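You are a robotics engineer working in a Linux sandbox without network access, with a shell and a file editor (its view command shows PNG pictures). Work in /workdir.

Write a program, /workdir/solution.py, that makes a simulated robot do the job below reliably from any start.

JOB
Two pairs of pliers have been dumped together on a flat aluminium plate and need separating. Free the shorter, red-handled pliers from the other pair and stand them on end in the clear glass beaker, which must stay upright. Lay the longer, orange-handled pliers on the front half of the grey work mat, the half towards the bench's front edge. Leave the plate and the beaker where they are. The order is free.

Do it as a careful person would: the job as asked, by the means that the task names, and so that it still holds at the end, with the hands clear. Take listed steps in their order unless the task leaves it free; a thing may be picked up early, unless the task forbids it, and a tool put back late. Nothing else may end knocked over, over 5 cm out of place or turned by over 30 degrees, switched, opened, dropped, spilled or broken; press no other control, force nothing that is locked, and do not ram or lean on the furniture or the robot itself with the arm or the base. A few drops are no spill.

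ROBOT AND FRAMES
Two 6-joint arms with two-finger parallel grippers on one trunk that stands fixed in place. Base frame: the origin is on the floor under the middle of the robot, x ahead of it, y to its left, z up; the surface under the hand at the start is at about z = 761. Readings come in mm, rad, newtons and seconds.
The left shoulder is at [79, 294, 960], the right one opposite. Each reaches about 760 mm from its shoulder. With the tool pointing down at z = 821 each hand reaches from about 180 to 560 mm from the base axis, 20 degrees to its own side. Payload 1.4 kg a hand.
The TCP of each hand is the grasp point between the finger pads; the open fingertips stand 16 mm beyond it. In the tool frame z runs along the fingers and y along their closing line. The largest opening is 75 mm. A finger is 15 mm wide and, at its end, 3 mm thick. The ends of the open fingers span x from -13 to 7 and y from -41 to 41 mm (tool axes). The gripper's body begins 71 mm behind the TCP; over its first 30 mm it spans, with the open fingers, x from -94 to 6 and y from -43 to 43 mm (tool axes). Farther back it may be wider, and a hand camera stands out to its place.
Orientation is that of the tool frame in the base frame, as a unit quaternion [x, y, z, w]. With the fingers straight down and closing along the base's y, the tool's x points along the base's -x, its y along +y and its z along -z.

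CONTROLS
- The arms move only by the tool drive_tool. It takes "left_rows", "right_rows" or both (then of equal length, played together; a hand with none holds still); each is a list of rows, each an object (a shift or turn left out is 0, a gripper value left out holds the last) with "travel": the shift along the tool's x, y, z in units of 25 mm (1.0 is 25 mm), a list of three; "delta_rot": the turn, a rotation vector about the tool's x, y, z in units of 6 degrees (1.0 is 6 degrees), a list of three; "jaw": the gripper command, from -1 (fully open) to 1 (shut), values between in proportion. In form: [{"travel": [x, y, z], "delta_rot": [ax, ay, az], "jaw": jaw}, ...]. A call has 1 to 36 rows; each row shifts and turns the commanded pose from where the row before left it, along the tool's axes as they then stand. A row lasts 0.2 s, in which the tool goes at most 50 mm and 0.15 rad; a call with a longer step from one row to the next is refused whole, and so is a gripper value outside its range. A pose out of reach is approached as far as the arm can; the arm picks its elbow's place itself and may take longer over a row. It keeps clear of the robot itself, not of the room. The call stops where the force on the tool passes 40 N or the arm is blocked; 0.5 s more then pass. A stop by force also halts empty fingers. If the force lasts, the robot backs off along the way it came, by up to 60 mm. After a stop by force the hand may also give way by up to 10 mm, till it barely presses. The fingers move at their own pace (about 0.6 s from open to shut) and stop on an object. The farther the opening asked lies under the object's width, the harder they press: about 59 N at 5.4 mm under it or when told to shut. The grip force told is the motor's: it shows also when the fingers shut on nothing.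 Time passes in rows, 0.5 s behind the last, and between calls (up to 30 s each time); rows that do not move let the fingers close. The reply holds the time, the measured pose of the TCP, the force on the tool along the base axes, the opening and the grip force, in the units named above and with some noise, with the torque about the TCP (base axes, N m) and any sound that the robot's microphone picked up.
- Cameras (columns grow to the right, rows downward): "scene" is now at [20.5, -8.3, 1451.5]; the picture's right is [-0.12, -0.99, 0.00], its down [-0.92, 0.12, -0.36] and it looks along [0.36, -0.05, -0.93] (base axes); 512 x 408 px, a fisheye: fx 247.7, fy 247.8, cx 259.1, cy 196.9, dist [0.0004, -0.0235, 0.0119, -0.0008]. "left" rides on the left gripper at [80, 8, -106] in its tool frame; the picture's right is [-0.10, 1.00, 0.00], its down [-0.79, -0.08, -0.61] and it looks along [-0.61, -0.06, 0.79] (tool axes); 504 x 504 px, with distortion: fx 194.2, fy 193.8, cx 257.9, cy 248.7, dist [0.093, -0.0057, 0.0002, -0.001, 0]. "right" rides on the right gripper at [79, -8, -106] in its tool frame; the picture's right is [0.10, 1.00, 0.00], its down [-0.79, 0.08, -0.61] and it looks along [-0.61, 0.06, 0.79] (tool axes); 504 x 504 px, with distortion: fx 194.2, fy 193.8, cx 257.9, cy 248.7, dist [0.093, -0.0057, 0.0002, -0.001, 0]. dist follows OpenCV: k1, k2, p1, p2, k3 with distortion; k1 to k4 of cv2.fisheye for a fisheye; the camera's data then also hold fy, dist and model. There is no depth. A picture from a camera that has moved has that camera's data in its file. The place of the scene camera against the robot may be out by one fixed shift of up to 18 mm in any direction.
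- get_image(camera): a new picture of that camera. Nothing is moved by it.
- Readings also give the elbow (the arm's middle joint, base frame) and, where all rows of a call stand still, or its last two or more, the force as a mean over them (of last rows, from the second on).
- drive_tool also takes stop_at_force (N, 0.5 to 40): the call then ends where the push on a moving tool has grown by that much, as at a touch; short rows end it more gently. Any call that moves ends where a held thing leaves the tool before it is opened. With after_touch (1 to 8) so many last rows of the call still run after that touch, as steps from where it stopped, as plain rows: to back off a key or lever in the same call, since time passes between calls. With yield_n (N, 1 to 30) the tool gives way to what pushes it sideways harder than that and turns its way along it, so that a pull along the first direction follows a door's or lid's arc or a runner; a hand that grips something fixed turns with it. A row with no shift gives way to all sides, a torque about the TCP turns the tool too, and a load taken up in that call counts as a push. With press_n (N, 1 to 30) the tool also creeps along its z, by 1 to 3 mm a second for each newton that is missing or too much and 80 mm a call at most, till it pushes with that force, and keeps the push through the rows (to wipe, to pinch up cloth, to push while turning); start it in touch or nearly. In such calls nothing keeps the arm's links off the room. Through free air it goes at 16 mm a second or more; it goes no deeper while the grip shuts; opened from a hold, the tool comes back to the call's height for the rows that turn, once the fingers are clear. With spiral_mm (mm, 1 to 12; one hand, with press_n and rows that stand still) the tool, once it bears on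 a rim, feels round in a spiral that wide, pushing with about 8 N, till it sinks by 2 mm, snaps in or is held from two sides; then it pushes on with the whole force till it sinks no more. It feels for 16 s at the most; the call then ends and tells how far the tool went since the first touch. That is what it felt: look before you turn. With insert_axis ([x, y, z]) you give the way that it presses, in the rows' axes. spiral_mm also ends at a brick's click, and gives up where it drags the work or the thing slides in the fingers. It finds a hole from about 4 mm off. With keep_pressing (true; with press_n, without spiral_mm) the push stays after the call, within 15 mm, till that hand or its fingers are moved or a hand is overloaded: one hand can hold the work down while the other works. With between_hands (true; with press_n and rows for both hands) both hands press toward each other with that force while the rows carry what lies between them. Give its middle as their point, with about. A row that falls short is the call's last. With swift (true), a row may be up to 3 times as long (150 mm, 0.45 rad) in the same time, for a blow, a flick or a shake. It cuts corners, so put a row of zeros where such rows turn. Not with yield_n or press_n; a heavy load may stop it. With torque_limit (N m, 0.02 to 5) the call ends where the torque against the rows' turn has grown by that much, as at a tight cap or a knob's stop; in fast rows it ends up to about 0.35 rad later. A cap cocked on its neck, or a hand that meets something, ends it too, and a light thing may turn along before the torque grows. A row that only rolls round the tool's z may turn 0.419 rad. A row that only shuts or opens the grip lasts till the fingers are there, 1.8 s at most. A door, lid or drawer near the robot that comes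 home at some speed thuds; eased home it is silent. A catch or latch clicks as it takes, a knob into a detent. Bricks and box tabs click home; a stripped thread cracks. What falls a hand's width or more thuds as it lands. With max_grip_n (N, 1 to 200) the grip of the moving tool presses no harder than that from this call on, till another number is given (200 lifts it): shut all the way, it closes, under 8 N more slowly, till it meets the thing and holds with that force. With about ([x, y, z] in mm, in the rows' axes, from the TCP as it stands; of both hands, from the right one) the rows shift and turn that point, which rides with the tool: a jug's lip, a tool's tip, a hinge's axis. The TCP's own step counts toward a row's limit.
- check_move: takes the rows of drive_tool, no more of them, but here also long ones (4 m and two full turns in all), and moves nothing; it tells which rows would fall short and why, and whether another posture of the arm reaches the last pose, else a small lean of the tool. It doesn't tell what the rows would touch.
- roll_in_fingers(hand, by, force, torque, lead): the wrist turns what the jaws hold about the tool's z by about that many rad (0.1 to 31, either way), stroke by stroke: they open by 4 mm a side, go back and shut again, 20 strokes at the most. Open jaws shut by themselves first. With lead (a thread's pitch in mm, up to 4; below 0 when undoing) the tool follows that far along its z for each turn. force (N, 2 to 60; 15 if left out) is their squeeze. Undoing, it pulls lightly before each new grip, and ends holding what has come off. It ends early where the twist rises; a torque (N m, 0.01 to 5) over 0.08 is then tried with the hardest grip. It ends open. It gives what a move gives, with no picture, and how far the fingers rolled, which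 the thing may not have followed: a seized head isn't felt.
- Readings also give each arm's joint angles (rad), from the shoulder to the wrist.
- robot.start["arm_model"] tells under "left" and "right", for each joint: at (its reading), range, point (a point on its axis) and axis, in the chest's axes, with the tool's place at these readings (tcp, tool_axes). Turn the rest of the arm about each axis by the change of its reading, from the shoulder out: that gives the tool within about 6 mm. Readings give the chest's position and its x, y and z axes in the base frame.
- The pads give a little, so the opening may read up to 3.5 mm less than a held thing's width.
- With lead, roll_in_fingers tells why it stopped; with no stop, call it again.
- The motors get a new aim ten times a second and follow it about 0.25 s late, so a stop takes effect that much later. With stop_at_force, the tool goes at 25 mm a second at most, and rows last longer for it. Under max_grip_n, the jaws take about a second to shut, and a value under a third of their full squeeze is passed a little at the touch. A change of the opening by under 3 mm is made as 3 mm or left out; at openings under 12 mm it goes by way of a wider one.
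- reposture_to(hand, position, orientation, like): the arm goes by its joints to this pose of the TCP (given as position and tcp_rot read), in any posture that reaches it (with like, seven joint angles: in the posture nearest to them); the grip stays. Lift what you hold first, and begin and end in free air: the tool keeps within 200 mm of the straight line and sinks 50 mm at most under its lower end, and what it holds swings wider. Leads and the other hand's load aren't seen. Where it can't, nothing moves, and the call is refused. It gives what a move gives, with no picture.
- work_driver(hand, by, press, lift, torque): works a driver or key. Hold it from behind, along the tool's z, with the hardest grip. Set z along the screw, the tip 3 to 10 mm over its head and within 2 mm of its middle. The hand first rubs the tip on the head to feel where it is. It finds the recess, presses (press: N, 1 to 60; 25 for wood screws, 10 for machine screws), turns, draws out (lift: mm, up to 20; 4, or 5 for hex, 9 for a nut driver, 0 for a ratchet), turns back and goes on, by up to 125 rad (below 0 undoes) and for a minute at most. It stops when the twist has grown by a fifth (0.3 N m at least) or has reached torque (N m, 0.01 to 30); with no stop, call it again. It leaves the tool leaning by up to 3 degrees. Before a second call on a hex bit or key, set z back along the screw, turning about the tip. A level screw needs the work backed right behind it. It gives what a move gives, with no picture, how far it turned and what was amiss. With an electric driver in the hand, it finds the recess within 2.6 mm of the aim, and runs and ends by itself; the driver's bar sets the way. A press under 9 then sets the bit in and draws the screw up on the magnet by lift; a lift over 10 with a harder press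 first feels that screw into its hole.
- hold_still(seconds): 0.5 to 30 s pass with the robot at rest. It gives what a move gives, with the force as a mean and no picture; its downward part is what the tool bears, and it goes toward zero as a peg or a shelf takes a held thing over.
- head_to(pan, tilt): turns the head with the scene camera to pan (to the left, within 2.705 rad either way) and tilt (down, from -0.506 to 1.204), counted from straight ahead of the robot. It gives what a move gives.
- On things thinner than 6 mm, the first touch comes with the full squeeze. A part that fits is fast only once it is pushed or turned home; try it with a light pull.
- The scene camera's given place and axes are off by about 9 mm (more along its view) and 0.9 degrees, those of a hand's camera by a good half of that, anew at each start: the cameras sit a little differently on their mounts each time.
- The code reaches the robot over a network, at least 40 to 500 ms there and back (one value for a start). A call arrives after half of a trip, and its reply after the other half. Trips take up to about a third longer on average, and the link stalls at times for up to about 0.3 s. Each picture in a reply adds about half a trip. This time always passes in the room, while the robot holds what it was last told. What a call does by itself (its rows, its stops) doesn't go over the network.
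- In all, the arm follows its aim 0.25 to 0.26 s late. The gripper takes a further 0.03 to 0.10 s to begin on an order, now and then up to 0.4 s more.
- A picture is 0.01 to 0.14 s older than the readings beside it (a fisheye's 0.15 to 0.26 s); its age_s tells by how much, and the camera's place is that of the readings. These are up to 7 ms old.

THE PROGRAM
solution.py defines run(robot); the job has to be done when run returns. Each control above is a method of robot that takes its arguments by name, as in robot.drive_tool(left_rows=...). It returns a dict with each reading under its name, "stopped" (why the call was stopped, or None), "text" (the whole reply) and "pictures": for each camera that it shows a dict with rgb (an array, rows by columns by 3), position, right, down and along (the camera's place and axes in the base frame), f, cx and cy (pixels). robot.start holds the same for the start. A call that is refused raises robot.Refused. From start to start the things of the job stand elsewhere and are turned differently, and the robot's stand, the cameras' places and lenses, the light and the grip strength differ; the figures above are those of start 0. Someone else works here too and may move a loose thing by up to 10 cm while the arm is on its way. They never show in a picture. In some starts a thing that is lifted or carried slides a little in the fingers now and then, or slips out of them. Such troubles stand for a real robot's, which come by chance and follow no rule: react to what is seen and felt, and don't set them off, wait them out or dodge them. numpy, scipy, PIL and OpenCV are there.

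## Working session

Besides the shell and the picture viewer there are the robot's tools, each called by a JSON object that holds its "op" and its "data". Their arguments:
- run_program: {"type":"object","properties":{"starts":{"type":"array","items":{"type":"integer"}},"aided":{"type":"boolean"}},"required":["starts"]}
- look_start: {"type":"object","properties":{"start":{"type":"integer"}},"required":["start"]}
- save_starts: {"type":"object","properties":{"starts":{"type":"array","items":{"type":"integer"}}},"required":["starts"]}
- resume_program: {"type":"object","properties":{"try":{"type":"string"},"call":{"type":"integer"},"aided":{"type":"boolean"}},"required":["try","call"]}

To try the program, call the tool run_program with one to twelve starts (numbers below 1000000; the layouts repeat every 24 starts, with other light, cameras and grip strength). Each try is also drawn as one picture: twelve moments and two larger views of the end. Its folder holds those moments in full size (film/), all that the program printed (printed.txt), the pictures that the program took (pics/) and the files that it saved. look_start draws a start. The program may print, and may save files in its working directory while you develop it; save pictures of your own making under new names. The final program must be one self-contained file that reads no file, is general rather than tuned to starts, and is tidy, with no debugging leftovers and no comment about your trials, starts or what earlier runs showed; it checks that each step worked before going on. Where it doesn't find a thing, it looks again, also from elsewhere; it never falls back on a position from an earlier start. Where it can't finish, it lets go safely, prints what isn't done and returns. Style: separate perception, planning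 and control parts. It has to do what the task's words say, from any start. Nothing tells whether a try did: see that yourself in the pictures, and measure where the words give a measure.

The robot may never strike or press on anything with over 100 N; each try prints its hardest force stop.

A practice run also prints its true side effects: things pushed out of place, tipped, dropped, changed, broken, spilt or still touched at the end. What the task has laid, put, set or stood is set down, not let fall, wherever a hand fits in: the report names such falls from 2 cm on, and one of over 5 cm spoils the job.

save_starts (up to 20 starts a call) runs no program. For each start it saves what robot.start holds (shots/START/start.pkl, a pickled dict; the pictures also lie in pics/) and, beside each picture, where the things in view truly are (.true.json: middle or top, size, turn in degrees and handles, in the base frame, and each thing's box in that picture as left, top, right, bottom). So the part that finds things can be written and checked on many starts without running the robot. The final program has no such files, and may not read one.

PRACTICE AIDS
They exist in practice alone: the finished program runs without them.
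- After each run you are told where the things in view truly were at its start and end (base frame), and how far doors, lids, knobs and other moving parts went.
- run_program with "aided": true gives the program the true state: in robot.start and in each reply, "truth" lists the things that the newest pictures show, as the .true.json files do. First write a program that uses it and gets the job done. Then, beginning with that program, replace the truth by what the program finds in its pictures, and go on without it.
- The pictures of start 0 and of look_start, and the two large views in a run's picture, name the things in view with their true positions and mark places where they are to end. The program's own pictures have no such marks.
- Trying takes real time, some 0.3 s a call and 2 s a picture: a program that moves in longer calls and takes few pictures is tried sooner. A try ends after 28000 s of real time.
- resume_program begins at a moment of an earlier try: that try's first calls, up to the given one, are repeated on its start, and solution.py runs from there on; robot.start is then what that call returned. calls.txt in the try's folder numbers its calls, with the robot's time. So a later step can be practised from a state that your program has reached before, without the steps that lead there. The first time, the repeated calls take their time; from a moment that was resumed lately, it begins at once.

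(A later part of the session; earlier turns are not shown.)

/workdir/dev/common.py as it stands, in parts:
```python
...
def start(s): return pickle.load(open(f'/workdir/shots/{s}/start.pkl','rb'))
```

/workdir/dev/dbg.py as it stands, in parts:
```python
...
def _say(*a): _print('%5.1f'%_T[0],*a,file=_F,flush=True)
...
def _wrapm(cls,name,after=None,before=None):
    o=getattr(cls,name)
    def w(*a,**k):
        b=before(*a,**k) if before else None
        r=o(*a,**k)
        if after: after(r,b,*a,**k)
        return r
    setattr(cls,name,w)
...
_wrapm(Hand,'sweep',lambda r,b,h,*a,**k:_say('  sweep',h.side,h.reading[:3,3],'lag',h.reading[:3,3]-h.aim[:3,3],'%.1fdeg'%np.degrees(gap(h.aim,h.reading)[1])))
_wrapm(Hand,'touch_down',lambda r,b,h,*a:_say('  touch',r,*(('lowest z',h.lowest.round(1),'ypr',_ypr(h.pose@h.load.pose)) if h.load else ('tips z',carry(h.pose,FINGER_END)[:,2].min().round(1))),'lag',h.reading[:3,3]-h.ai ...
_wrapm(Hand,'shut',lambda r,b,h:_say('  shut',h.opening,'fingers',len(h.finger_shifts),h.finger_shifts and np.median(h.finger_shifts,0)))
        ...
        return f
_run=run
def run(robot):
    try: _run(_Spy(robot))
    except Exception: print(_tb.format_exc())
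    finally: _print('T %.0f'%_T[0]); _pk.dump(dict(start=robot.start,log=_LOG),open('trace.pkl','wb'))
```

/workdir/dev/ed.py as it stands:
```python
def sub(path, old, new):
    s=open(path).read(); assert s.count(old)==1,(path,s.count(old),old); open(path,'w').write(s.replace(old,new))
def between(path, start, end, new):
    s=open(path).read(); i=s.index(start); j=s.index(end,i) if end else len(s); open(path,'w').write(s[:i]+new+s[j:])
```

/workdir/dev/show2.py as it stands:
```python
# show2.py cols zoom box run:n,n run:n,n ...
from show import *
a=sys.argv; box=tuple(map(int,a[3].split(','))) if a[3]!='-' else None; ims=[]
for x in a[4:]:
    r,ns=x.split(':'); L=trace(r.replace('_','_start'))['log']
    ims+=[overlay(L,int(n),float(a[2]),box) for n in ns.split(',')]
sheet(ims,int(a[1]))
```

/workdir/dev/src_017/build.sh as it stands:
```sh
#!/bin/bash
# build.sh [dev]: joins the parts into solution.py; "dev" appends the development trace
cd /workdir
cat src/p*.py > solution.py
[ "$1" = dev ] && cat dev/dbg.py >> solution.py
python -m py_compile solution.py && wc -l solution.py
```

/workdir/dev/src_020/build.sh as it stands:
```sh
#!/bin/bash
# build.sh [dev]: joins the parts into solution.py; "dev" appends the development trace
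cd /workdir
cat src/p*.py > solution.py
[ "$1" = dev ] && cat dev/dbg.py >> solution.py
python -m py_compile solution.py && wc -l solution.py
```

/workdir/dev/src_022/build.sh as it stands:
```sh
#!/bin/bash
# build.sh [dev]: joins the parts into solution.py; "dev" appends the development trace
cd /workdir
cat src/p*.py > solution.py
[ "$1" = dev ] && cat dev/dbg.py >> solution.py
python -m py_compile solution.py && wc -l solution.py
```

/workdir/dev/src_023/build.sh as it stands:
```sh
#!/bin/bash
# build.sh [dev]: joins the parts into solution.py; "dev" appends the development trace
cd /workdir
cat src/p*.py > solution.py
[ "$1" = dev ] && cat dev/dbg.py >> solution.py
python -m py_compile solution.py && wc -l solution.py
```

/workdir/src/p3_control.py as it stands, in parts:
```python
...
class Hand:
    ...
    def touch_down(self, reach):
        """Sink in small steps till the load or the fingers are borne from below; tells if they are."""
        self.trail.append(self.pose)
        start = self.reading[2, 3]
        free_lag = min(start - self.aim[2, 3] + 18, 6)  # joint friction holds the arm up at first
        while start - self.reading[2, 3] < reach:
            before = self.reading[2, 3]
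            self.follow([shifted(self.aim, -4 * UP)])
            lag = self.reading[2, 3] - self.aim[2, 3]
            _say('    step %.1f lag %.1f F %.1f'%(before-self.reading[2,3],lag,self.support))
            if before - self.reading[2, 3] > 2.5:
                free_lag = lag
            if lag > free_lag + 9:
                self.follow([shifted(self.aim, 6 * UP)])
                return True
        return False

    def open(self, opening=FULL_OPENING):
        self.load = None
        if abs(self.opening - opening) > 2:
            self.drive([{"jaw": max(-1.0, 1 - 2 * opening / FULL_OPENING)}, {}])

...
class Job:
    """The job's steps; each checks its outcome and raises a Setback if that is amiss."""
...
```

{"op": "resume_program", "data": {"try": "023_start26", "call": 32}}

```text
start 26: the program ran to its end; ended at 57 s after 0 calls; force stops 0; side effects: none; picture: runs/024_start26/film.png
truly, at the start (base frame, mm): pliers middle [320.0, 135.0, 789.0], turned -91.0 degrees; beaker top [383.0, -226.0, 765.0], turned 64.0 degrees; water pump pliers middle [320.0, 129.0, 777.0], turned -90.0 degrees; grey work mat top [530.0, 265.0, 762.0], turned -90.0 degrees; aluminium cooling plate middle [320.0, 130.0, 765.0], turned -90.0 degrees; big fan flashlight button middle [490.0, 288.0, 910.0], slid to -0.0 (shut 0.0, open 1.0); lab beaker middle [382.0, -228.0, 808.0], turned 64.0 degrees; big fan flashlight middle [523.0, 278.0, 882.0], turned 73.0 degrees; nail brush middle [460.0, -85.0, 778.0], turned -85.0 degrees; solder spool middle [491.0, -196.0, 782.0], turned -60.0 degrees; cotton swab middle [495.0, 5.0, 764.0], turned -10.0 degrees; big fan flashlight tail cap middle [524.0, 278.0, 772.0], turned 73.0 degrees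; cotton swab middle [542.0, -94.0, 763.0], turned 4.0 degrees; cotton swab middle [546.0, -72.0, 763.0], turned -3.0 degrees; led board middle [550.0, 15.0, 764.0], turned -90.0 degrees; fine tweezers arm middle [584.0, -4.0, 765.0], turned to -0.0 degrees (shut 0.0, open 2.0)
truly, at the end (base frame, mm): pliers middle [319.0, -192.0, 769.0], turned 56.0 degrees; beaker top [391.0, -227.0, 765.0], turned 80.0 degrees; water pump pliers middle [322.0, 128.0, 777.0], turned -90.0 degrees; grey work mat top [530.0, 265.0, 762.0], turned -90.0 degrees; big fan flashlight middle [523.0, 278.0, 882.0], turned 73.0 degrees; lab beaker middle [391.0, -229.0, 808.0], turned 80.0 degrees; alcohol bottle cap middle [475.0, -635.0, 894.0], turned -80.0 degrees; soldering iron cord middle [493.0, -400.0, 767.0]; battery pack middle [520.0, 525.0, 816.0], turned 60.0 degrees; battery cell middle [482.0, 606.0, 799.0], turned -90.0 degrees; alcohol bottle middle [475.0, -635.0, 830.0], turned -80.0 degrees; aluminium cooling plate middle [320.0, 130.0, 765.0], turned -90.0 degrees; big fan flashlight tail cap middle [524.0, 278.0, 772.0], turned 73.0 degrees; cell rack middle [465.0, 640.0, 776.0], turned -90.0 degrees; solder station heat dial middle [579.0, -461.0, 795.0], turned to -120.0 degrees (shut -120.0, open 120.0); solder spool middle [491.0, -196.0, 782.0], turned -60.0 degrees
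truly, parts that move: big fan flashlight button slides from 0 (shut) to 1 (open) mm: -0 at the start, -0 to -0 on the way, -0 at the end; fine tweezers arm turns from 0 (shut) to 2 (open) degrees: -0 at the start, -0 to -0 on the way, -0 at the end; solder station heat dial turns from -120 (shut) to 120 (open) degrees: -120 at the start, -120 to -120 on the way, -120 at the end
0 Traceback (most recent call last):
  File "solution.py", line 1777, in run
    try: _run(_Spy(robot))
         ~~~~^^^^^^^^^^^^^
  File "solution.py", line 1699, in run
    job = Job(robot)
  File "solution.py", line 1373, in __init__
    self.hands = [Hand(robot, "left"), Hand(robot, "right")]
                  ~~~~^^^^^^^^^^^^^^^
  File "solution.py", line 1224, in __init__
    self.mount = inverse(self.reading) @ View(robot.start["pictures"][side]).pose
                                              ~~~~~~~~~~~~~~~~~~~~~~~^^^^^^
KeyError: 'left'

T 0
```

```bash
cd /workdir; python - <<'E'
exec(open('dev/ed.py').read())
sub('dev/dbg.py',"""def run(robot):
    try: _run""","""def run(robot):
    if 'left' not in robot.start.get('pictures',{}):
        robot.start.update({k:v for k,v in robot.hold_still(seconds=.5).items() if k!='pictures'})
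        robot.start['pictures']={s:robot.get_image(camera=s)['pictures'][s] for s in('left','right')}
    try: _run""")
E
src/build.sh dev; for x in "022_start44 71.2" "023_start40 72.1" "023_start41 60.4" "023_start27 60.0" "023_start47 96.2" "023_start32 267.0" "023_start45 58.1"; do set -- $x; echo $1 $(awk -v t=$2 '$2<t-0.3 && $4=="drive_tool"{l=$0} END{print l}' runs/$1/calls.txt); done
```

```text
1782 solution.py
022_start44 37 70.0 s drive_tool
023_start40 39 70.8 s drive_tool
023_start41 31 59.3 s drive_tool
023_start27 30 58.8 s drive_tool
023_start47 52 95.0 s drive_tool
023_start32 136 265.6 s drive_tool
023_start45 24 56.8 s drive_tool
```

{"op": "resume_program", "data": {"try": "023_start26", "call": 32}}

```text
start 26: the program ran to its end; ended at 267 s after 159 calls; force stops 0; side effects: none; picture: runs/025_start26/film.png
truly, at the start (base frame, mm): pliers middle [320.0, 135.0, 789.0], turned -91.0 degrees; beaker top [383.0, -226.0, 765.0], turned 64.0 degrees; water pump pliers middle [320.0, 129.0, 777.0], turned -90.0 degrees; grey work mat top [530.0, 265.0, 762.0], turned -90.0 degrees; aluminium cooling plate middle [320.0, 130.0, 765.0], turned -90.0 degrees; big fan flashlight button middle [490.0, 288.0, 910.0], slid to -0.0 (shut 0.0, open 1.0); lab beaker middle [382.0, -228.0, 808.0], turned 64.0 degrees; big fan flashlight middle [523.0, 278.0, 882.0], turned 73.0 degrees; nail brush middle [460.0, -85.0, 778.0], turned -85.0 degrees; solder spool middle [491.0, -196.0, 782.0], turned -60.0 degrees; cotton swab middle [495.0, 5.0, 764.0], turned -10.0 degrees; big fan flashlight tail cap middle [524.0, 278.0, 772.0], turned 73.0 degrees; cotton swab middle [542.0, -94.0, 763.0], turned 4.0 degrees; cotton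 swab middle [546.0, -72.0, 763.0], turned -3.0 degrees; led board middle [550.0, 15.0, 764.0], turned -90.0 degrees; fine tweezers arm middle [584.0, -4.0, 765.0], turned to -0.0 degrees (shut 0.0, open 2.0)
truly, at the end (base frame, mm): pliers middle [380.0, -236.0, 850.0], turned 36.0 degrees; beaker top [391.0, -227.0, 765.0], turned 80.0 degrees; water pump pliers middle [471.0, 211.0, 770.0], turned 92.0 degrees; grey work mat top [530.0, 265.0, 762.0], turned -90.0 degrees; lab beaker middle [391.0, -229.0, 808.0], turned 80.0 degrees; big fan flashlight middle [523.0, 278.0, 882.0], turned 73.0 degrees; alcohol bottle cap middle [475.0, -635.0, 894.0], turned -80.0 degrees; soldering iron cord middle [493.0, -400.0, 767.0]; battery pack middle [520.0, 525.0, 816.0], turned 60.0 degrees; alcohol bottle middle [475.0, -635.0, 830.0], turned -80.0 degrees; battery cell middle [482.0, 606.0, 799.0], turned -90.0 degrees; aluminium cooling plate middle [320.0, 130.0, 765.0], turned -90.0 degrees; solder spool middle [491.0, -196.0, 782.0], turned -60.0 degrees; cell rack middle [465.0, 640.0, 776.0], turned -90.0 degrees; big fan flashlight tail cap middle [524.0, 278.0, 772.0], turned 73.0 degrees; soldering iron middle [594.0, -280.0, 807.0], turned 0.0 degrees
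truly, parts that move: big fan flashlight button slides from 0 (shut) to 1 (open) mm: -0 at the start, -0 to -0 on the way, -0 at the end; fine tweezers arm turns from 0 (shut) to 2 (open) degrees: -0 at the start, -0 to -0 on the way, -0 at the end; solder station heat dial turns from -120 (shut) to 120 (open) degrees: -120 at the start, -120 to -120 on the way, -120 at the end; big fan flashlight cooling fan turns from 0 (shut) to 360 (open) degrees: -0 at the start, -0 to -0 on the way, -0 at the end
142 Setback: the orange pliers are not where they were.
T 266
```

```bash
cd /workdir; grep -E "PICK|step|touch|STAND|LAY|rim " runs/025_start26/trace.txt | sed -E 's/ +/ /g' | cut -c1-150
```

```text
 59.1 #3 SCENE plate [312.8 136.2] rim [ 388.6 -220.5] stands False {'orange': [317, 175, 776, -90, 0, 94], 'red': [304, -218, 768, 56, 0, 92]}
 59.1 PICK red ['handles', 'finish'] ('0.48', 'right', -6, 1, 30, 0.0, 74)
 66.5 PICK red ['handles', 'finish'] ('0.48', 'right', -6, 1, 30, 0.0, 74)
 82.8 step 2.8 lag 2.0 F 5.8
 83.6 step 0.3 lag 5.7 F 11.4
 84.5 step 0.5 lag 9.2 F 20.3
 85.3 step 0.6 lag 12.6 F 25.7
 86.1 touch True tips z 764.1 lag [-0.3 3.7 7.6]
 91.6 STAND 1.07 -38 dip 32
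 99.2 #9 rim 35/38 [-6.1 -3.5 -6.1] [-0. 1.5 -0.1]
100.9 #10 rim 31/38 [ 0.9 -0.2 -0.3] [ 0. -0.8 -0.8]
105.8 #11 rim 39/48 [ 3.5 -1.8 2.4] [-0. -0.4 0.6]
110.3 step 4.3 lag -4.6 F 0.3
111.2 step 3.5 lag -4.1 F -0.3
112.1 step 4.8 lag -4.9 F -2.0
113.0 step 2.6 lag -3.5 F 0.5
113.8 step 3.2 lag -2.7 F 0.9
114.6 step 2.2 lag -0.9 F 3.1
115.4 step 0.3 lag 2.8 F 3.7
116.2 step 0.4 lag 6.4 F 5.9
117.1 touch True lowest z 762.1 ypr [-50.3 88.4 167.4] lag [-2.4 2. 0.7]
127.2 #14 SCENE plate [312.7 136.4] rim [ 388.6 -220.5] stands True {'orange': [317, 175, 776, -90, 0, 94]}
127.2 PICK orange ['handles', 'finish'] ('0.85', 'left', 50, 1, 12, 0.0, 75)
138.8 PICK orange ['handles', 'finish'] ('0.85', 'left', 50, 1, 12, 0.0, 75)
150.5 #17 SCENE plate [312.8 136.7] rim [ 388.6 -220.5] stands True {'orange': [301, 179, 776, -89, 10, 94]}
150.5 PICK orange ['handles'] ('0.30', 'right', 82, 1, -10, 0.0, 74)
150.5 PICK orange ['head'] ('0.90', 'left', 88, -1, 14, -0.0, 75)
162.4 PICK orange ['handles'] ('0.30', 'left', 82, -1, 12, 0.0, 74)
162.4 PICK orange ['head'] ('0.90', 'left', 88, -1, 12, -0.0, 75)
174.3 step 0.9 lag 1.3 F -1.0
175.1 step 2.2 lag 3.1 F 0.9
175.9 step 1.1 lag 6.0 F 1.8
176.8 step 3.9 lag 6.1 F 2.3
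177.6 step 0.2 lag 9.9 F 4.1
178.5 step 0.2 lag 13.7 F 5.4
179.3 step 0.5 lag 17.2 F 8.6
180.1 touch True tips z 770.3 lag [ 1.6 -2.7 12. ]
196.5 #22 SCENE plate [312.8 136.8] rim [ 388.6 -220.5] stands True {'orange': [300, 176, 776, -90, 0, 94]}
196.5 PICK orange ['handles', 'finish'] ('0.83', 'left', 50, 1, 12, 0.0, 75)
206.2 PICK orange ['handles', 'finish'] ('0.83', 'left', 50, 1, 12, 0.0, 75)
218.5 step -0.1 lag 4.0 F 1.9
219.3 step 1.8 lag 6.2 F 5.0
220.1 step 0.2 lag 10.0 F 7.8
221.0 step 0.3 lag 13.7 F 12.6
221.8 step 0.1 lag 17.6 F 15.5
222.6 touch True tips z 770.3 lag [ 0.8 -0. 11.9]
227.9 LAY 0.83 (array([457. , 221.9, 775.7]), array([ 93., 0., -15.]))
247.4 step 0.6 lag -6.5 F -2.3
248.2 step -0.3 lag -2.2 F -2.1
249.1 step 3.0 lag -1.2 F -1.0
249.9 step 4.7 lag -1.9 F -1.1
250.7 step 1.4 lag 0.7 F 1.3
251.5 step 0.1 lag 4.6 F 2.2
252.3 step 0.1 lag 8.5 F 5.0
253.2 touch True lowest z 770.8 ypr [ 92.5 -0. -16.2] lag [-6.5 -0.6 2.8]
266.4 #32 SCENE plate [313.2 135. ] rim [ 388.6 -220.5] stands True {'orange': [465, 180, 769, 92, 0, 94]}
```

```bash
cd /workdir; python - <<'E'
exec(open('dev/ed.py').read())
C='src/p3_control.py'
sub(C,"            _say('    step %.1f lag %.1f F %.1f'%(before-self.reading[2,3],lag,self.support))\n","")
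sub(C,"            if lag > free_lag + 9:\n","            if lag > free_lag + 9 or self.support > 20:\n")
sub('dev/dbg.py',"_wrapm(Hand,'touch_down',lambda r,b,h,*a:_say('  touch',r,","_wrapm(Hand,'touch_down',lambda r,b,h,*a:_say('  touch',r,'F',h.support,")
sub('dev/dbg.py',"_run=run\n","_run=run\nif 'FEW' in globals(): Job.ATTEMPTS=FEW\n")
E
cat > dev/few.sh <<'E'
#!/bin/bash
cd /workdir; cat src/p*.py > solution.py; echo "FEW=${1:-6}" >> solution.py; cat dev/dbg.py >> solution.py; python -m py_compile solution.py
E
chmod +x dev/few.sh; dev/few.sh 6
```

```text
(no output)
```

{"op": "resume_program", "data": {"try": "022_start44", "call": 37}}

```text
start 44: the program ran to its end; ended at 301 s after 137 calls; force stops 0; side effects: solder spool thin tipped; solder spool thin was pushed out of place; picture: runs/026_start44/film.png
truly, at the start (base frame, mm): pliers middle [370.0, 35.0, 789.0], turned -91.0 degrees; beaker top [289.0, -189.0, 765.0], turned 118.0 degrees; water pump pliers middle [370.0, 29.0, 777.0], turned -90.0 degrees; grey work mat top [580.0, 165.0, 762.0], turned -90.0 degrees; lab beaker middle [290.0, -191.0, 808.0], turned 118.0 degrees; aluminium cooling plate middle [370.0, 30.0, 765.0], turned -90.0 degrees; big fan flashlight button middle [540.0, 188.0, 910.0], slid to -0.0 (shut 0.0, open 1.0); big fan flashlight middle [573.0, 178.0, 882.0], turned 73.0 degrees; nail brush middle [510.0, -185.0, 778.0], turned -85.0 degrees; big fan flashlight tail cap middle [574.0, 178.0, 772.0], turned 73.0 degrees; cotton swab middle [545.0, -95.0, 764.0], turned -10.0 degrees; solder spool middle [541.0, -296.0, 782.0], turned -60.0 degrees; cotton swab middle [592.0, -194.0, 763.0], turned 4.0 degrees; cotton swab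 middle [596.0, -172.0, 763.0], turned -3.0 degrees; led board middle [600.0, -85.0, 764.0], turned -90.0 degrees; fine tweezers arm middle [634.0, -104.0, 765.0], turned to -0.0 degrees (shut 0.0, open 2.0)
truly, at the end (base frame, mm): pliers middle [480.0, -277.0, 769.0], turned 98.0 degrees; beaker top [289.0, -189.0, 765.0], turned 118.0 degrees; water pump pliers middle [534.0, 54.0, 770.0], turned -80.0 degrees; grey work mat top [580.0, 165.0, 762.0], turned -90.0 degrees; lab beaker middle [290.0, -191.0, 808.0], turned 118.0 degrees; battery cell middle [532.0, 506.0, 799.0], turned -90.0 degrees; battery pack middle [570.0, 425.0, 816.0], turned 60.0 degrees; cell rack middle [515.0, 540.0, 776.0], turned -90.0 degrees; battery cell middle [532.0, 574.0, 799.0], turned -20.0 degrees; soldering iron cord middle [543.0, -500.0, 767.0]; solder spool middle [552.0, -289.0, 782.0], turned 20.0 degrees; big fan flashlight middle [573.0, 178.0, 882.0], turned 73.0 degrees; soldering iron middle [644.0, -380.0, 807.0], turned 0.0 degrees; nail brush middle [520.0, -183.0, 778.0], turned -74.0 degrees; alcohol bottle cap middle [525.0, -735.0, 894.0], turned -80.0 degrees
truly, parts that move: big fan flashlight button slides from 0 (shut) to 1 (open) mm: -0 at the start, -0 to -0 on the way, -0 at the end; fine tweezers arm turns from 0 (shut) to 2 (open) degrees: -0 at the start, -0 to -0 on the way, -0 at the end; charger go key slides from 0 (shut) to 2 (open) mm: -0 at the start, -0 to -0 on the way, -0 at the end; charger lid turns from 0 (shut) to 105 (open) degrees: -0 at the start, -0 to -0 on the way, -0 at the end
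87 Setback: no hand has a useful grip on the red pliers.
137 Setback: the fingers do not get round the red pliers.
156 Setback: no hand has a useful grip on the red pliers.
200 Setback: the fingers do not get round the red pliers.
213 Setback: no hand has a useful grip on the red pliers.
219 Setback: no hand has a useful grip on the red pliers.
300 Not done: the red pliers do not stand in the beaker.
T 300
```

{"op": "resume_program", "data": {"try": "023_start27", "call": 30}}

```text
start 27: the program ran to its end; ended at 404 s after 224 calls; force stops 0; side effects: none; picture: runs/027_start27/film.png
truly, at the start (base frame, mm): pliers middle [320.0, 135.0, 789.0], turned -91.0 degrees; beaker top [315.0, -146.0, 765.0], turned 155.0 degrees; water pump pliers middle [320.0, 129.0, 777.0], turned -90.0 degrees; grey work mat top [530.0, 265.0, 762.0], turned -90.0 degrees; lab beaker middle [317.0, -147.0, 808.0], turned 155.0 degrees; big fan flashlight button middle [490.0, 288.0, 910.0], slid to -0.0 (shut 0.0, open 1.0); aluminium cooling plate middle [320.0, 130.0, 765.0], turned -90.0 degrees; big fan flashlight middle [523.0, 278.0, 882.0], turned 73.0 degrees; nail brush middle [460.0, -85.0, 778.0], turned -85.0 degrees; cotton swab middle [495.0, 5.0, 764.0], turned -10.0 degrees; solder spool middle [491.0, -196.0, 782.0], turned -60.0 degrees; cotton swab middle [546.0, -72.0, 763.0], turned -3.0 degrees; cotton swab middle [542.0, -94.0, 763.0], turned 4.0 degrees; big fan flashlight tail cap middle [524.0, 278.0, 772.0], turned 73.0 degrees; led board middle [550.0, 15.0, 764.0], turned -90.0 degrees; fine tweezers arm middle [584.0, -4.0, 765.0], turned to -0.0 degrees (shut 0.0, open 2.0)
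truly, at the end (base frame, mm): pliers middle [302.0, -151.0, 849.0], turned -12.0 degrees; beaker top [315.0, -146.0, 765.0], turned 155.0 degrees; water pump pliers middle [470.0, 344.0, 770.0], turned -92.0 degrees; grey work mat top [530.0, 265.0, 762.0], turned -90.0 degrees; big fan flashlight middle [523.0, 278.0, 882.0], turned 73.0 degrees; alcohol bottle cap middle [475.0, -635.0, 894.0], turned -80.0 degrees; soldering iron cord middle [493.0, -400.0, 767.0]; lab beaker middle [317.0, -147.0, 808.0], turned 155.0 degrees; battery pack middle [520.0, 525.0, 816.0], turned 60.0 degrees; battery cell middle [482.0, 606.0, 799.0], turned -90.0 degrees; alcohol bottle middle [475.0, -635.0, 830.0], turned -80.0 degrees; aluminium cooling plate middle [321.0, 130.0, 765.0], turned -90.0 degrees; big fan flashlight tail cap middle [524.0, 278.0, 772.0], turned 73.0 degrees; cell rack middle [465.0, 640.0, 776.0], turned -90.0 degrees; solder spool middle [491.0, -196.0, 782.0], turned -60.0 degrees; soldering iron middle [594.0, -280.0, 807.0], turned 0.0 degrees
truly, parts that move: big fan flashlight button slides from 0 (shut) to 1 (open) mm: -0 at the start, -0 to -0 on the way, -0 at the end; fine tweezers arm turns from 0 (shut) to 2 (open) degrees: -0 at the start, -0 to -0 on the way, -0 at the end; solder station heat dial turns from -120 (shut) to 120 (open) degrees: -120 at the start, -120 to -120 on the way, -120 at the end; big fan flashlight cooling fan turns from 0 (shut) to 360 (open) degrees: -0 at the start, -0 to -0 on the way, -0 at the end; solder station power switch turns from -12 (shut) to 12 (open) degrees: -12 at the start, -12 to -12 on the way, -12 at the end
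108 Setback: the right arm was stopped: stopped in row 6 (right hand): the held thing left the tool; the commanded pose is now the measured one.
116 Setback: the red pliers have slipped out of the fingers.
165 Setback: the red pliers have slipped out of the fingers.
T 403
```

{"op": "resume_program", "data": {"try": "023_start47", "call": 52}}

```text
start 47: the program ran to its end; ended at 134 s after 17 calls; force stops 0; side effects: pliers was dropped, not set down; picture: runs/028_start47/film.png
truly, at the start (base frame, mm): pliers middle [420.0, 35.0, 789.0], turned -91.0 degrees; beaker top [395.0, -165.0, 765.0], turned -118.0 degrees; water pump pliers middle [420.0, 29.0, 777.0], turned -90.0 degrees; grey work mat top [630.0, 165.0, 762.0], turned -90.0 degrees; lab beaker middle [396.0, -164.0, 808.0], turned -118.0 degrees; big fan flashlight button middle [590.0, 188.0, 910.0], slid to -0.0 (shut 0.0, open 1.0); aluminium cooling plate middle [420.0, 30.0, 765.0], turned -90.0 degrees; big fan flashlight middle [623.0, 178.0, 882.0], turned 73.0 degrees; nail brush middle [560.0, -185.0, 778.0], turned -85.0 degrees; big fan flashlight tail cap middle [624.0, 178.0, 772.0], turned 73.0 degrees; cotton swab middle [595.0, -95.0, 764.0], turned -10.0 degrees; solder spool middle [591.0, -296.0, 782.0], turned -60.0 degrees; cotton swab middle [642.0, -194.0, 763.0], turned 4.0 degrees; cotton swab middle [646.0, -172.0, 763.0], turned -3.0 degrees; battery pack middle [620.0, 425.0, 816.0], turned 60.0 degrees; led board middle [650.0, -85.0, 764.0], turned -90.0 degrees
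truly, at the end (base frame, mm): pliers middle [410.0, -107.0, 775.0], turned 104.0 degrees; beaker top [397.0, -169.0, 765.0], turned -117.0 degrees; water pump pliers middle [429.0, 28.0, 777.0], turned -91.0 degrees; grey work mat top [630.0, 165.0, 762.0], turned -90.0 degrees; lab beaker middle [398.0, -168.0, 808.0], turned -117.0 degrees; battery cell middle [582.0, 506.0, 799.0], turned -90.0 degrees; big fan flashlight button middle [590.0, 188.0, 910.0], slid to -0.0 (shut 0.0, open 1.0); cell rack middle [565.0, 540.0, 776.0], turned -90.0 degrees; battery pack middle [620.0, 425.0, 816.0], turned 60.0 degrees; battery cell middle [582.0, 574.0, 799.0], turned -20.0 degrees; solder spool middle [591.0, -296.0, 782.0], turned -60.0 degrees; soldering iron cord middle [593.0, -500.0, 767.0]; big fan flashlight middle [623.0, 178.0, 882.0], turned 73.0 degrees
truly, parts that move: big fan flashlight button slides from 0 (shut) to 1 (open) mm: -0 at the start, -0 to -0 on the way, -0 at the end; fine tweezers arm turns from 0 (shut) to 2 (open) degrees: -0 at the start, -0 to -0 on the way, -0 at the end
98 Setback: no hand has a useful grip on the red pliers.
104 Setback: no hand has a useful grip on the red pliers.
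110 Setback: no hand has a useful grip on the red pliers.
116 Setback: no hand has a useful grip on the red pliers.
122 Setback: no hand has a useful grip on the red pliers.
128 Setback: no hand has a useful grip on the red pliers.
134 Not done: the red pliers do not stand in the beaker.
134 Not done: the orange pliers do not lie on the mat's front half.
T 134
```

{"op": "resume_program", "data": {"try": "023_start41", "call": 31}}

```text
start 41: the program ran to its end; ended at 323 s after 180 calls; force stops 0; side effects: none; picture: runs/029_start41/film.png
truly, at the start (base frame, mm): pliers middle [370.0, 135.0, 789.0], turned -91.0 degrees; water pump pliers middle [370.0, 129.0, 777.0], turned -90.0 degrees; grey work mat top [580.0, 265.0, 762.0], turned -90.0 degrees; aluminium cooling plate middle [370.0, 130.0, 765.0], turned -90.0 degrees; lab beaker middle [347.0, -266.0, 808.0], turned -26.0 degrees; big fan flashlight button middle [540.0, 288.0, 910.0], slid to -0.0 (shut 0.0, open 1.0); big fan flashlight middle [573.0, 278.0, 882.0], turned 73.0 degrees; nail brush middle [510.0, -85.0, 778.0], turned -85.0 degrees; solder spool middle [541.0, -196.0, 782.0], turned -60.0 degrees; big fan flashlight tail cap middle [574.0, 278.0, 772.0], turned 73.0 degrees; cotton swab middle [545.0, 5.0, 764.0], turned -10.0 degrees; cotton swab middle [592.0, -94.0, 763.0], turned 4.0 degrees; cotton swab middle [596.0, -72.0, 763.0], turned -3.0 degrees; led board middle [600.0, 15.0, 764.0], turned -90.0 degrees; soldering iron middle [644.0, -280.0, 807.0], turned 0.0 degrees; led board middle [640.0, -170.0, 762.0], turned -10.0 degrees
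truly, at the end (base frame, mm): pliers middle [355.0, -281.0, 851.0], turned 89.0 degrees; water pump pliers middle [521.0, 151.0, 770.0], turned 95.0 degrees; grey work mat top [580.0, 265.0, 762.0], turned -90.0 degrees; lab beaker middle [348.0, -266.0, 808.0], turned -26.0 degrees; big fan flashlight middle [573.0, 278.0, 882.0], turned 73.0 degrees; alcohol bottle cap middle [525.0, -635.0, 894.0], turned -80.0 degrees; soldering iron cord middle [543.0, -400.0, 767.0]; battery pack middle [570.0, 525.0, 816.0], turned 60.0 degrees; battery cell middle [532.0, 606.0, 799.0], turned -90.0 degrees; alcohol bottle middle [525.0, -635.0, 830.0], turned -80.0 degrees; aluminium cooling plate middle [370.0, 130.0, 765.0], turned -90.0 degrees; cell rack middle [515.0, 640.0, 776.0], turned -90.0 degrees; solder spool middle [541.0, -196.0, 782.0], turned -60.0 degrees; big fan flashlight tail cap middle [574.0, 278.0, 772.0], turned 73.0 degrees; battery cell middle [532.0, 674.0, 799.0], turned -20.0 degrees; soldering iron middle [644.0, -280.0, 807.0], turned 0.0 degrees
truly, parts that move: big fan flashlight button slides from 0 (shut) to 1 (open) mm: -0 at the start, -0 to -0 on the way, -0 at the end; fine tweezers arm turns from 0 (shut) to 2 (open) degrees: -0 at the start, -0 to -0 on the way, -0 at the end; solder station heat dial turns from -120 (shut) to 120 (open) degrees: -120 at the start, -120 to -120 on the way, -120 at the end; big fan flashlight cooling fan turns from 0 (shut) to 360 (open) degrees: -0 at the start, -0 to -0 on the way, -0 at the end
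105 Setback: the right arm was stopped: out of reach.
112 Setback: the right arm was stopped: out of reach.
132 Setback: the right arm was stopped: out of reach.
138 Setback: the right arm was stopped: out of reach.
T 323
```

{"op": "resume_program", "data": {"try": "023_start40", "call": 39}}

```text
start 40: the program ran to its end; ended at 359 s after 107 calls; force stops 0; side effects: pump pliers was dropped, not set down; water pump pliers was let fall 7 cm into its place; picture: runs/030_start40/film.png
truly, at the start (base frame, mm): pliers middle [420.0, 35.0, 789.0], turned -91.0 degrees; beaker top [444.0, -166.0, 765.0], turned -94.0 degrees; water pump pliers middle [420.0, 29.0, 777.0], turned -90.0 degrees; grey work mat top [630.0, 165.0, 762.0], turned -90.0 degrees; lab beaker middle [444.0, -164.0, 808.0], turned -94.0 degrees; aluminium cooling plate middle [420.0, 30.0, 765.0], turned -90.0 degrees; nail brush middle [560.0, -185.0, 778.0], turned -85.0 degrees; big fan flashlight button middle [590.0, 188.0, 910.0], slid to -0.0 (shut 0.0, open 1.0); solder spool middle [591.0, -296.0, 782.0], turned -60.0 degrees; big fan flashlight middle [623.0, 178.0, 882.0], turned 73.0 degrees; cotton swab middle [595.0, -95.0, 764.0], turned -10.0 degrees; cotton swab middle [642.0, -194.0, 763.0], turned 4.0 degrees; cotton swab middle [646.0, -172.0, 763.0], turned -3.0 degrees; big fan flashlight tail cap middle [624.0, 178.0, 772.0], turned 73.0 degrees; led board middle [650.0, -85.0, 764.0], turned -90.0 degrees; fine tweezers arm middle [684.0, -104.0, 765.0], turned to -0.0 degrees (shut 0.0, open 2.0)
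truly, at the end (base frame, mm): pliers middle [471.0, -154.0, 771.0], turned 91.0 degrees; beaker top [444.0, -195.0, 765.0], turned -102.0 degrees; water pump pliers middle [302.0, 253.0, 769.0], turned 92.0 degrees; grey work mat top [630.0, 165.0, 762.0], turned -90.0 degrees; lab beaker middle [444.0, -193.0, 808.0], turned -102.0 degrees; battery cell middle [582.0, 506.0, 799.0], turned -90.0 degrees; cell rack middle [565.0, 540.0, 776.0], turned -90.0 degrees; battery pack middle [620.0, 425.0, 816.0], turned 60.0 degrees; battery cell middle [582.0, 574.0, 799.0], turned -20.0 degrees; solder spool middle [591.0, -296.0, 782.0], turned -60.0 degrees; soldering iron cord middle [593.0, -500.0, 767.0]; big fan flashlight middle [623.0, 178.0, 882.0], turned 73.0 degrees
truly, parts that move: big fan flashlight button slides from 0 (shut) to 1 (open) mm: -0 at the start, -0 to -0 on the way, -0 at the end; fine tweezers arm turns from 0 (shut) to 2 (open) degrees: -0 at the start, -0 to -0 on the way, -0 at the end; big fan flashlight cooling fan turns from 0 (shut) to 360 (open) degrees: -0 at the start, -0 to -0 on the way, -0 at the end
88 Setback: no hand has a useful grip on the red pliers.
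112 Setback: no hand has a useful grip on the red pliers.
132 Setback: no hand has a useful grip on the red pliers.
153 Setback: no hand has a useful grip on the red pliers.
174 Setback: no hand has a useful grip on the red pliers.
194 Setback: no hand has a useful grip on the red pliers.
262 Setback: the pliers are held up above the surface.
269 Setback: the orange pliers have slipped out of the fingers.
288 Setback: no hand has a useful grip on the orange pliers.
304 Setback: no hand has a useful grip on the orange pliers.
320 Setback: no hand has a useful grip on the orange pliers.
335 Setback: no hand has a useful grip on the orange pliers.
352 Setback: no hand has a useful grip on the orange pliers.
358 Not done: the red pliers do not stand in the beaker.
358 Not done: the orange pliers do not lie on the mat's front half.
T 358
```

```bash
cd /workdir; awk '$1>=194 && $1<=290' runs/030_start40/trace.txt | grep -v " ground [0-9]" | sed -E 's/ +/ /g' | cut -c1-170; echo; awk '$1<=90' runs/030_start40/trace.txt | grep -E "PICK|near|SCENE" | sed -E 's/ +/ /g' | cut -c1-170
```

```text
194.1 sweep left [475.2 -98.8 882.5] lag [2.5 3.8 0.5] 0.4deg
194.1 #14 tie d [-0.5 -0.3 0.3] offset [-4.1 10.9 1.5] twist [ 2.4 -0.1 -1.8]
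194.1 #14 near 72/94 [ 444.3 -175.8 767.9] [78.1 -0.3 0.1] splay 12.5
194.1 PICK red ['joint', 'put_aside'] None
194.1 >>>> Setback: no hand has a useful grip on the red pliers.
201.9 sweep left [ 256.2 409. 1036.1] lag [-0. -1.7 1.3] 0.5deg
203.1 #15 SCENE plate [417.9 39.2] rim [ 446.1 -184.1] stands False {'orange': [424, 80, 775, -91, 0, 94], 'red': [447, -177, 771, 76, 13, 77]}
203.1 PICK orange ['handles', 'finish'] ('0.76', 'left', 30, 1, 24, 0.0, 75)
213.3 sweep left [430.3 46.6 891.4] lag [2.3 2.7 4.9] 1.1deg
213.3 #16 tie d [ 1.2 -2.5 3.9] offset [-2.9 8.4 5.4] twist [ 2.3 -0.3 -1.9]
213.3 #16 near 90/94 [421.6 78.7 776.6] [-91.6 0.1 -0.1] splay 0.1
213.3 PICK orange ['handles', 'finish'] ('0.76', 'left', 30, 1, 24, 0.0, 75)
216.2 move to [420.9 52.9 830.5] left [-0.4 -1.1 -1.8] 0.6deg lag [1.8 2.5 3.1]
216.2 #17 plate FAILED 32/104
216.2 #17 tie d [ 1. 6.2 -0.9] offset [-2. 14.6 4.4] twist [ 2.1 1.9 -3. ]
216.2 #17 near 89/94 [421.2 81.3 773.4] [-90.4 -0.9 -0.1] splay 0.2
220.0 move to [421. 55.7 804.8] left [-0.1 -0.2 -1.2] 0.1deg lag [ 2.6 -1.1 4. ]
220.0 #18 plate FAILED 32/94
220.0 #18 tie d [-4.4 -5.5 -1.1] offset [-6.4 9. 3.3] twist [ 5.3 0.9 -0.6]
220.0 #18 near 72/83 [419.9 78. 775.4] [-91.1 -0.3 0.1] splay 0.1
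223.7 move to [419.4 52.3 795.5] left [ 1.2 -0. -0.9] 0.3deg lag [2.1 0.4 1.2]
223.7 #19 plate FAILED 30/92
223.7 #19 tie d [-0.3 -0.6 -0.1] offset [-6.7 8.4 3.2] twist [ 5.2 0.8 -0.5]
223.7 #19 near 71/81 [419.6 78.2 774.9] [-91. -0.1 0.1] splay 0.2
226.3 move to [419.1 52.5 790.9] left [-0.1 -0.8 0.5] 0.4deg lag [ 4. -0.1 4.3]
231.1 touch True F 4.2 tips z 768.2 lag [ 6.3 -2.1 10.7]
232.7 shut 55.6 fingers 5 [-4.9 -3.3 -3.3]
236.8 #20 held FAILED 28/54 change [ 5.4 -0.1 -0.2] [-0.3 0. -0.3] grip at [23.1 -0. 13.2] splay 0.0
236.8 #20 tie d [-4.1 11. -3. ] offset [-10.8 19.4 0.2] twist [ 5.9 0.7 -0.8]
236.8 LAY 0.83 (array([346.6, 283.6, 769. ]), array([75., 0., 0.]))
250.1 sweep left [305.5 247.3 855.8] lag [-3.8 -4.7 -5.9] 2.5deg
250.1 #21 held 38/51 change [ 0.3 -0.5 0. ] [ 0.8 -0.1 0. ] grip at [28.2 -0. 12.8] splay -0.0
250.1 #21 tie d [-1.4 -1.3 10.5] offset [-12.2 18.2 10.7] twist [-3.5 -3.3 -3.1]
252.1 move to [298.3 271.2 836.8] left [-0.2 1.4 -0.1] 0.4deg lag [-5.8 -3.1 -5.9]
252.1 #22 held 42/51 change [ 0.2 0.3 -0. ] [ 0.1 0.1 -0.1] grip at [28. -0.3 12.9] splay -0.2
252.1 #22 tie d [ 1.1 -1. 0.6] offset [-11.1 17.2 11.4] twist [-2.6 -3.3 -3.3]
254.6 move to [343.6 271. 801.9] left [-0.1 -0.9 1.3] 0.7deg lag [-8. -4.2 -4.5]
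254.6 #23 held 40/51 change [ 0.2 -0.3 -0. ] [0.1 0.1 0. ] grip at [27.8 -0.1 12.9] splay -0.2
254.6 #23 tie d [-1. -0.5 1. ] offset [-12.1 16.7 12.3] twist [-3. -2.5 -3.3]
259.9 move to [343.3 270.9 795.9] left [ 1.4 -0.3 4.3] 0.7deg lag [ -3.6 -10.3 17.3]
261.9 touch True F 12.2 lowest z 786.3 ypr [74.8 -0.5 -0.5] lag [ -3.4 -10. 15.4]
261.9 #24 held 40/51 change [ 0.1 -0. -0. ] [0.1 0.3 0. ] grip at [27.7 -0.1 13.1] splay -0.2
261.9 #24 tie d [-0.6 -0.5 0.4] offset [-12.6 16.2 12.8] twist [-2.9 -2.3 -3. ]
261.9 >>>> Setback: the pliers are held up above the surface.
261.9 move to [344.7 270.5 800.2] left [-2.2 -0.6 0.7] 0.3deg lag [ -5.2 -10.4 15.6]
261.9 move to [340.5 269.2 803.9] left [ 2. 0.8 -3. ] 0.6deg lag [ -5.2 -10.4 15.6]
265.3 move to [297.1 271.5 837.4] left [-5.1 -0.4 -3.8] 1.3deg lag [ -6.4 -2.9 -12. ]
266.7 move to [291.5 265.8 866.6] left [2.2 0.3 2.7] 1.0deg lag [-4.3 -2.7 -9.2]
269.1 !! drive_tool stopped in row 6 (left hand): the held thing left the tool; the commanded pose is now the measured one | []
269.1 >>>> Setback: the orange pliers have slipped out of the fingers.
276.3 sweep left [ 255.9 410.7 1032.2] lag [-0.3 -0. -2.6] 0.8deg
277.5 #25 SCENE plate [417.9 39.7] rim [ 445.7 -183.7] stands False {'orange': [300, 223, 769, 91, 1, 94], 'red': [448, -176, 770, 75, 12, 77]}
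277.5 PICK orange ['handles', 'finish'] ('0.07', 'left', 8, -1, 24, 0.0, 75)
277.5 PICK orange ['handles', 'put_aside'] ('0.07', 'left', 8, -1, 24, 0.0, 75)
288.4 sweep left [303.6 229.5 877.5] lag [0.8 2.5 2.1] 0.7deg
288.4 #26 tie d [-1.6 3.5 -8.1] offset [-4.5 11.8 -2.8] twist [ 4. -0.4 -1.6]
288.4 #26 near 89/94 [300.4 220.5 766.3] [91.8 0.2 -0. ] splay 0.4
288.4 PICK orange ['handles', 'finish'] None
288.4 PICK orange ['handles', 'put_aside'] None
288.4 >>>> Setback: no hand has a useful grip on the orange pliers.

 74.2 #3 SCENE plate [418. 39.3] rim [ 445.5 -183.8] stands False {'orange': [424, 80, 775, -91, 0, 94], 'red': [447, -176, 771, 75, 12, 77]}
 74.2 PICK red ['joint', 'put_aside'] ('0.28', 'left', 82, -1, 29, -0.2, 41)
 87.6 #4 near 78/94 [ 443.5 -176.5 766.8] [77.7 -0.4 0.2] splay 12.6
 87.6 PICK red ['joint', 'put_aside'] None
```

```bash
cd /workdir; awk '$1>=55 && $1<=175' runs/029_start41/trace.txt | grep -v " ground " | sed -E 's/ +/ /g' | cut -c1-260
```

```text
 61.9 #3 SCENE plate [359. 123.4] rim [ 340.3 -273.3] stands False {'orange': [366, 164, 776, -92, 0, 94], 'red': [239, -213, 769, 10, 0, 94]}
 61.9 PICK red ['handles', 'finish'] None
 61.9 PICK red ['handles', 'put_aside'] None
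 61.9 PICK red ['joint', 'put_aside'] None
 61.9 PICK red ['head', 'put_aside'] ('0.36', 'right', 106, -1, 21, -0.1, 50)
 72.1 sweep right [ 346.5 -192.8 886.8] lag [-0.1 0.8 3.6] 0.7deg
 72.1 #4 tie d [-4.9 -8.6 1.7] offset [-4.9 -8.6 1.7] twist [-1.6 2.2 0.2]
 72.1 #4 near 93/94 [ 240.5 -211. 765.5] [10.5 -0.4 0.2] splay 0.0
 72.1 PICK red ['handles', 'finish'] None
 72.1 PICK red ['handles', 'put_aside'] None
 72.1 PICK red ['joint', 'put_aside'] None
 72.1 PICK red ['head', 'put_aside'] ('0.50', 'right', 106, -1, 20, 0.0, 50)
 79.3 move to [ 347.8 -191.1 821.3] left [1.1 0.8 0.3] 0.2deg lag [0.4 1.2 1. ]
 79.3 #5 tie d [-2.8 -1.3 1.8] offset [-7.6 -9.9 3.5] twist [-1.4 1.8 0.9]
 79.3 #5 near 85/85 [ 237.7 -211.3 766.2] [10.2 -0.1 0. ] splay -0.1
 81.7 move to [ 345.2 -192. 798.6] left [ 1. 0.5 -0.2] 0.5deg lag [3.4 1.7 5.5]
 81.7 #6 tie d [-1.5 -3.4 3.5] offset [ -9.2 -13.2 7. ] twist [-1.4 1.8 0.9]
 81.7 #6 near 73/73 [ 235.4 -214.8 766.5] [10.2 -0. 0. ] splay 0.2
 84.8 move to [ 342.9 -195.4 787.7] left [ 0.4 -0. -0.6] 0.3deg lag [ 1.2 -0. 3. ]
 84.8 #7 tie d [-1.9 -2.1 2.4] offset [-11. -15.3 9.4] twist [-1.1 1.8 1.1]
 84.8 #7 near 68/69 [ 233.1 -217.3 767.8] [10. -0.3 0. ] splay 0.4
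 88.5 move to [ 340.6 -198.3 785.4] left [0.1 0.5 0.1] 0.4deg lag [5.7 3.1 5.1]
 91.8 touch True F 5.5 tips z 766.0 lag [ 5.5 3.2 10.8]
 93.2 shut 24.1 fingers 1 [-3. -3.6 7.6]
 97.0 #8 held 60/65 change [ 0.3 -4. 0.1] [ 2.1 -0.2 -0.1] grip at [109. -0.1 16.5] splay 0.3
 97.0 #8 tie d [ 4.4 7.4 -3.8] offset [-6.6 -8. 5.5] twist [-1. 2.4 0.7]
 97.0 LAY 0.86 (array([281.4, -60.4, 769. ]), array([105., 0., 0.]))
103.3 sweep right [224.3 21. 859.1] lag [-1.2 7.8 -0.9] 2.9deg
103.3 #9 held 62/66 change [ 0.1 -0.1 -0.1] [ 0.4 -0.2 0.1] grip at [109. -0.6 16.2] splay 0.4
103.3 #9 tie d [ 6.3 -8. -2.6] offset [ -0.3 -16. 2.9] twist [-3. 2.7 0.4]
104.7 !! drive_tool None | ["right hand out of reach, approached as far as the arm can: row 2 (row 2: the arm would meet the robot's body; short by 4.0 mm and 0.017 rad)"]
104.7 >>>> Setback: the right arm was stopped: out of reach.
105.8 move to [224.1 4.7 862.2] left [-1.4 1. -3.1] 1.3deg lag [-1.4 1. -3.1]
111.7 !! drive_tool None | ['right hand out of reach, approached as far as the arm can: row 26 (row 26: joint 4 at its end (1 is at the shoulder); short by 15.0 mm and 0.07 rad)']
111.7 >>>> Setback: the right arm was stopped: out of reach.
114.6 sweep right [ 250.9 -414.7 1036.7] lag [-5.3 -4. 1.9] 0.8deg
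116.5 #10 SCENE plate [359. 123.2] rim [ 340.5 -273.5] stands False {'orange': [366, 164, 776, -92, 0, 94], 'red': [229, -482, 769, 122, 5, 62]}
116.5 LAY 0.91 (array([281.4, -60.4, 769. ]), array([105., 0., 0.]))
129.6 sweep right [223. 19.1 859.9] lag [-1.3 5.1 -3.6] 2.6deg
129.6 #11 held 62/67 change [ 0.1 0.8 -0.1] [-0.3 -0.2 0.1] grip at [108.9 -0.7 15.9] splay 0.4
129.6 #11 tie d [ 4. -7.5 -0.7] offset [ -0.8 -16.1 1. ] twist [-2.6 2.7 0.4]
131.8 !! drive_tool None | ["right hand out of reach, approached as far as the arm can: row 1 (row 1: the arm would meet the robot's body; short by 4.0 mm and 0.017 rad)"]
131.8 >>>> Setback: the right arm was stopped: out of reach.
132.8 move to [221.8 2.8 861.2] left [-1.1 0.7 -1.6] 1.7deg lag [-1.1 0.7 -1.6]
138.4 !! drive_tool None | ['right hand out of reach, approached as far as the arm can: row 24 (row 24: joint 4 at its end (1 is at the shoulder); short by 19.0 mm and 0.087 rad)']
138.4 >>>> Setback: the right arm was stopped: out of reach.
141.6 sweep right [ 251.5 -416. 1037.5] lag [-4.7 -5.3 2.7] 0.9deg
143.6 #12 SCENE plate [358.9 123.1] rim [ 340.6 -274. ] stands False {'orange': [366, 164, 776, -92, 0, 94], 'red': [220, -474, 769, 127, 6, 57]}
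143.6 LAY 0.91 (array([281.4, -52.4, 769. ]), array([105., 0., 0.]))
157.9 sweep right [223.4 27.1 858. ] lag [-1. 5.1 -5.2] 2.6deg
157.9 #13 held 60/67 change [ 0.1 0.7 -0.1] [-0.4 -0.1 0. ] grip at [108.9 -0.7 15.7] splay 0.3
157.9 #13 tie d [ 4.6 -7.7 -0.8] offset [ -0.3 -16.3 0.9] twist [-2.6 2.6 0.4]
159.5 move to [219.5 13.3 839.7] left [-0.2 1.7 2.7] 0.4deg lag [-1.2 6.4 -2.2]
159.5 #14 held 63/67 change [ 0. -0. -0.1] [-0.1 -0. 0. ] grip at [108.8 -0.5 15.9] splay 0.3
159.5 #14 tie d [ 0.4 -0.8 1.1] offset [ 0.1 -17.1 2. ] twist [-2.9 2.7 0.2]
162.3 move to [264.3 13.2 804.9] left [-0. 0.1 -1.5] 0.2deg lag [-5.4 4. -4. ]
162.3 #15 held 66/68 change [ 0. 0.1 -0.1] [-0.1 -0.1 -0. ] grip at [108.8 -0.3 15.7] splay 0.2
162.3 #15 tie d [-2.9 0. -0.6] offset [ -2.8 -17. 1.4] twist [-3.2 2.5 -0.3]
163.4 move to [264.2 13.2 798.7] left [ 0.4 1.8 -0.3] 0.4deg lag [-4.5 5.6 -3.6]
170.7 touch True F 2.6 lowest z 768.6 ypr [105.3 0.3 -0.3] lag [-2.7 5.8 8.4]
170.7 #16 held 68/68 change [-0. 0.1 -0.1] [-0.1 -0.1 -0. ] grip at [108.8 -0.2 15.6] splay 0.3
170.7 #16 tie d [ 0.8 -0.1 0.5] offset [ -2. -17.1 1.9] twist [-3.1 2.4 -0.4]
```

```bash
cd /workdir/dev; python show2.py 4 1.0 - 030_40:16,17,19,20,21,22,24,26
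```

```text
(no output)
```

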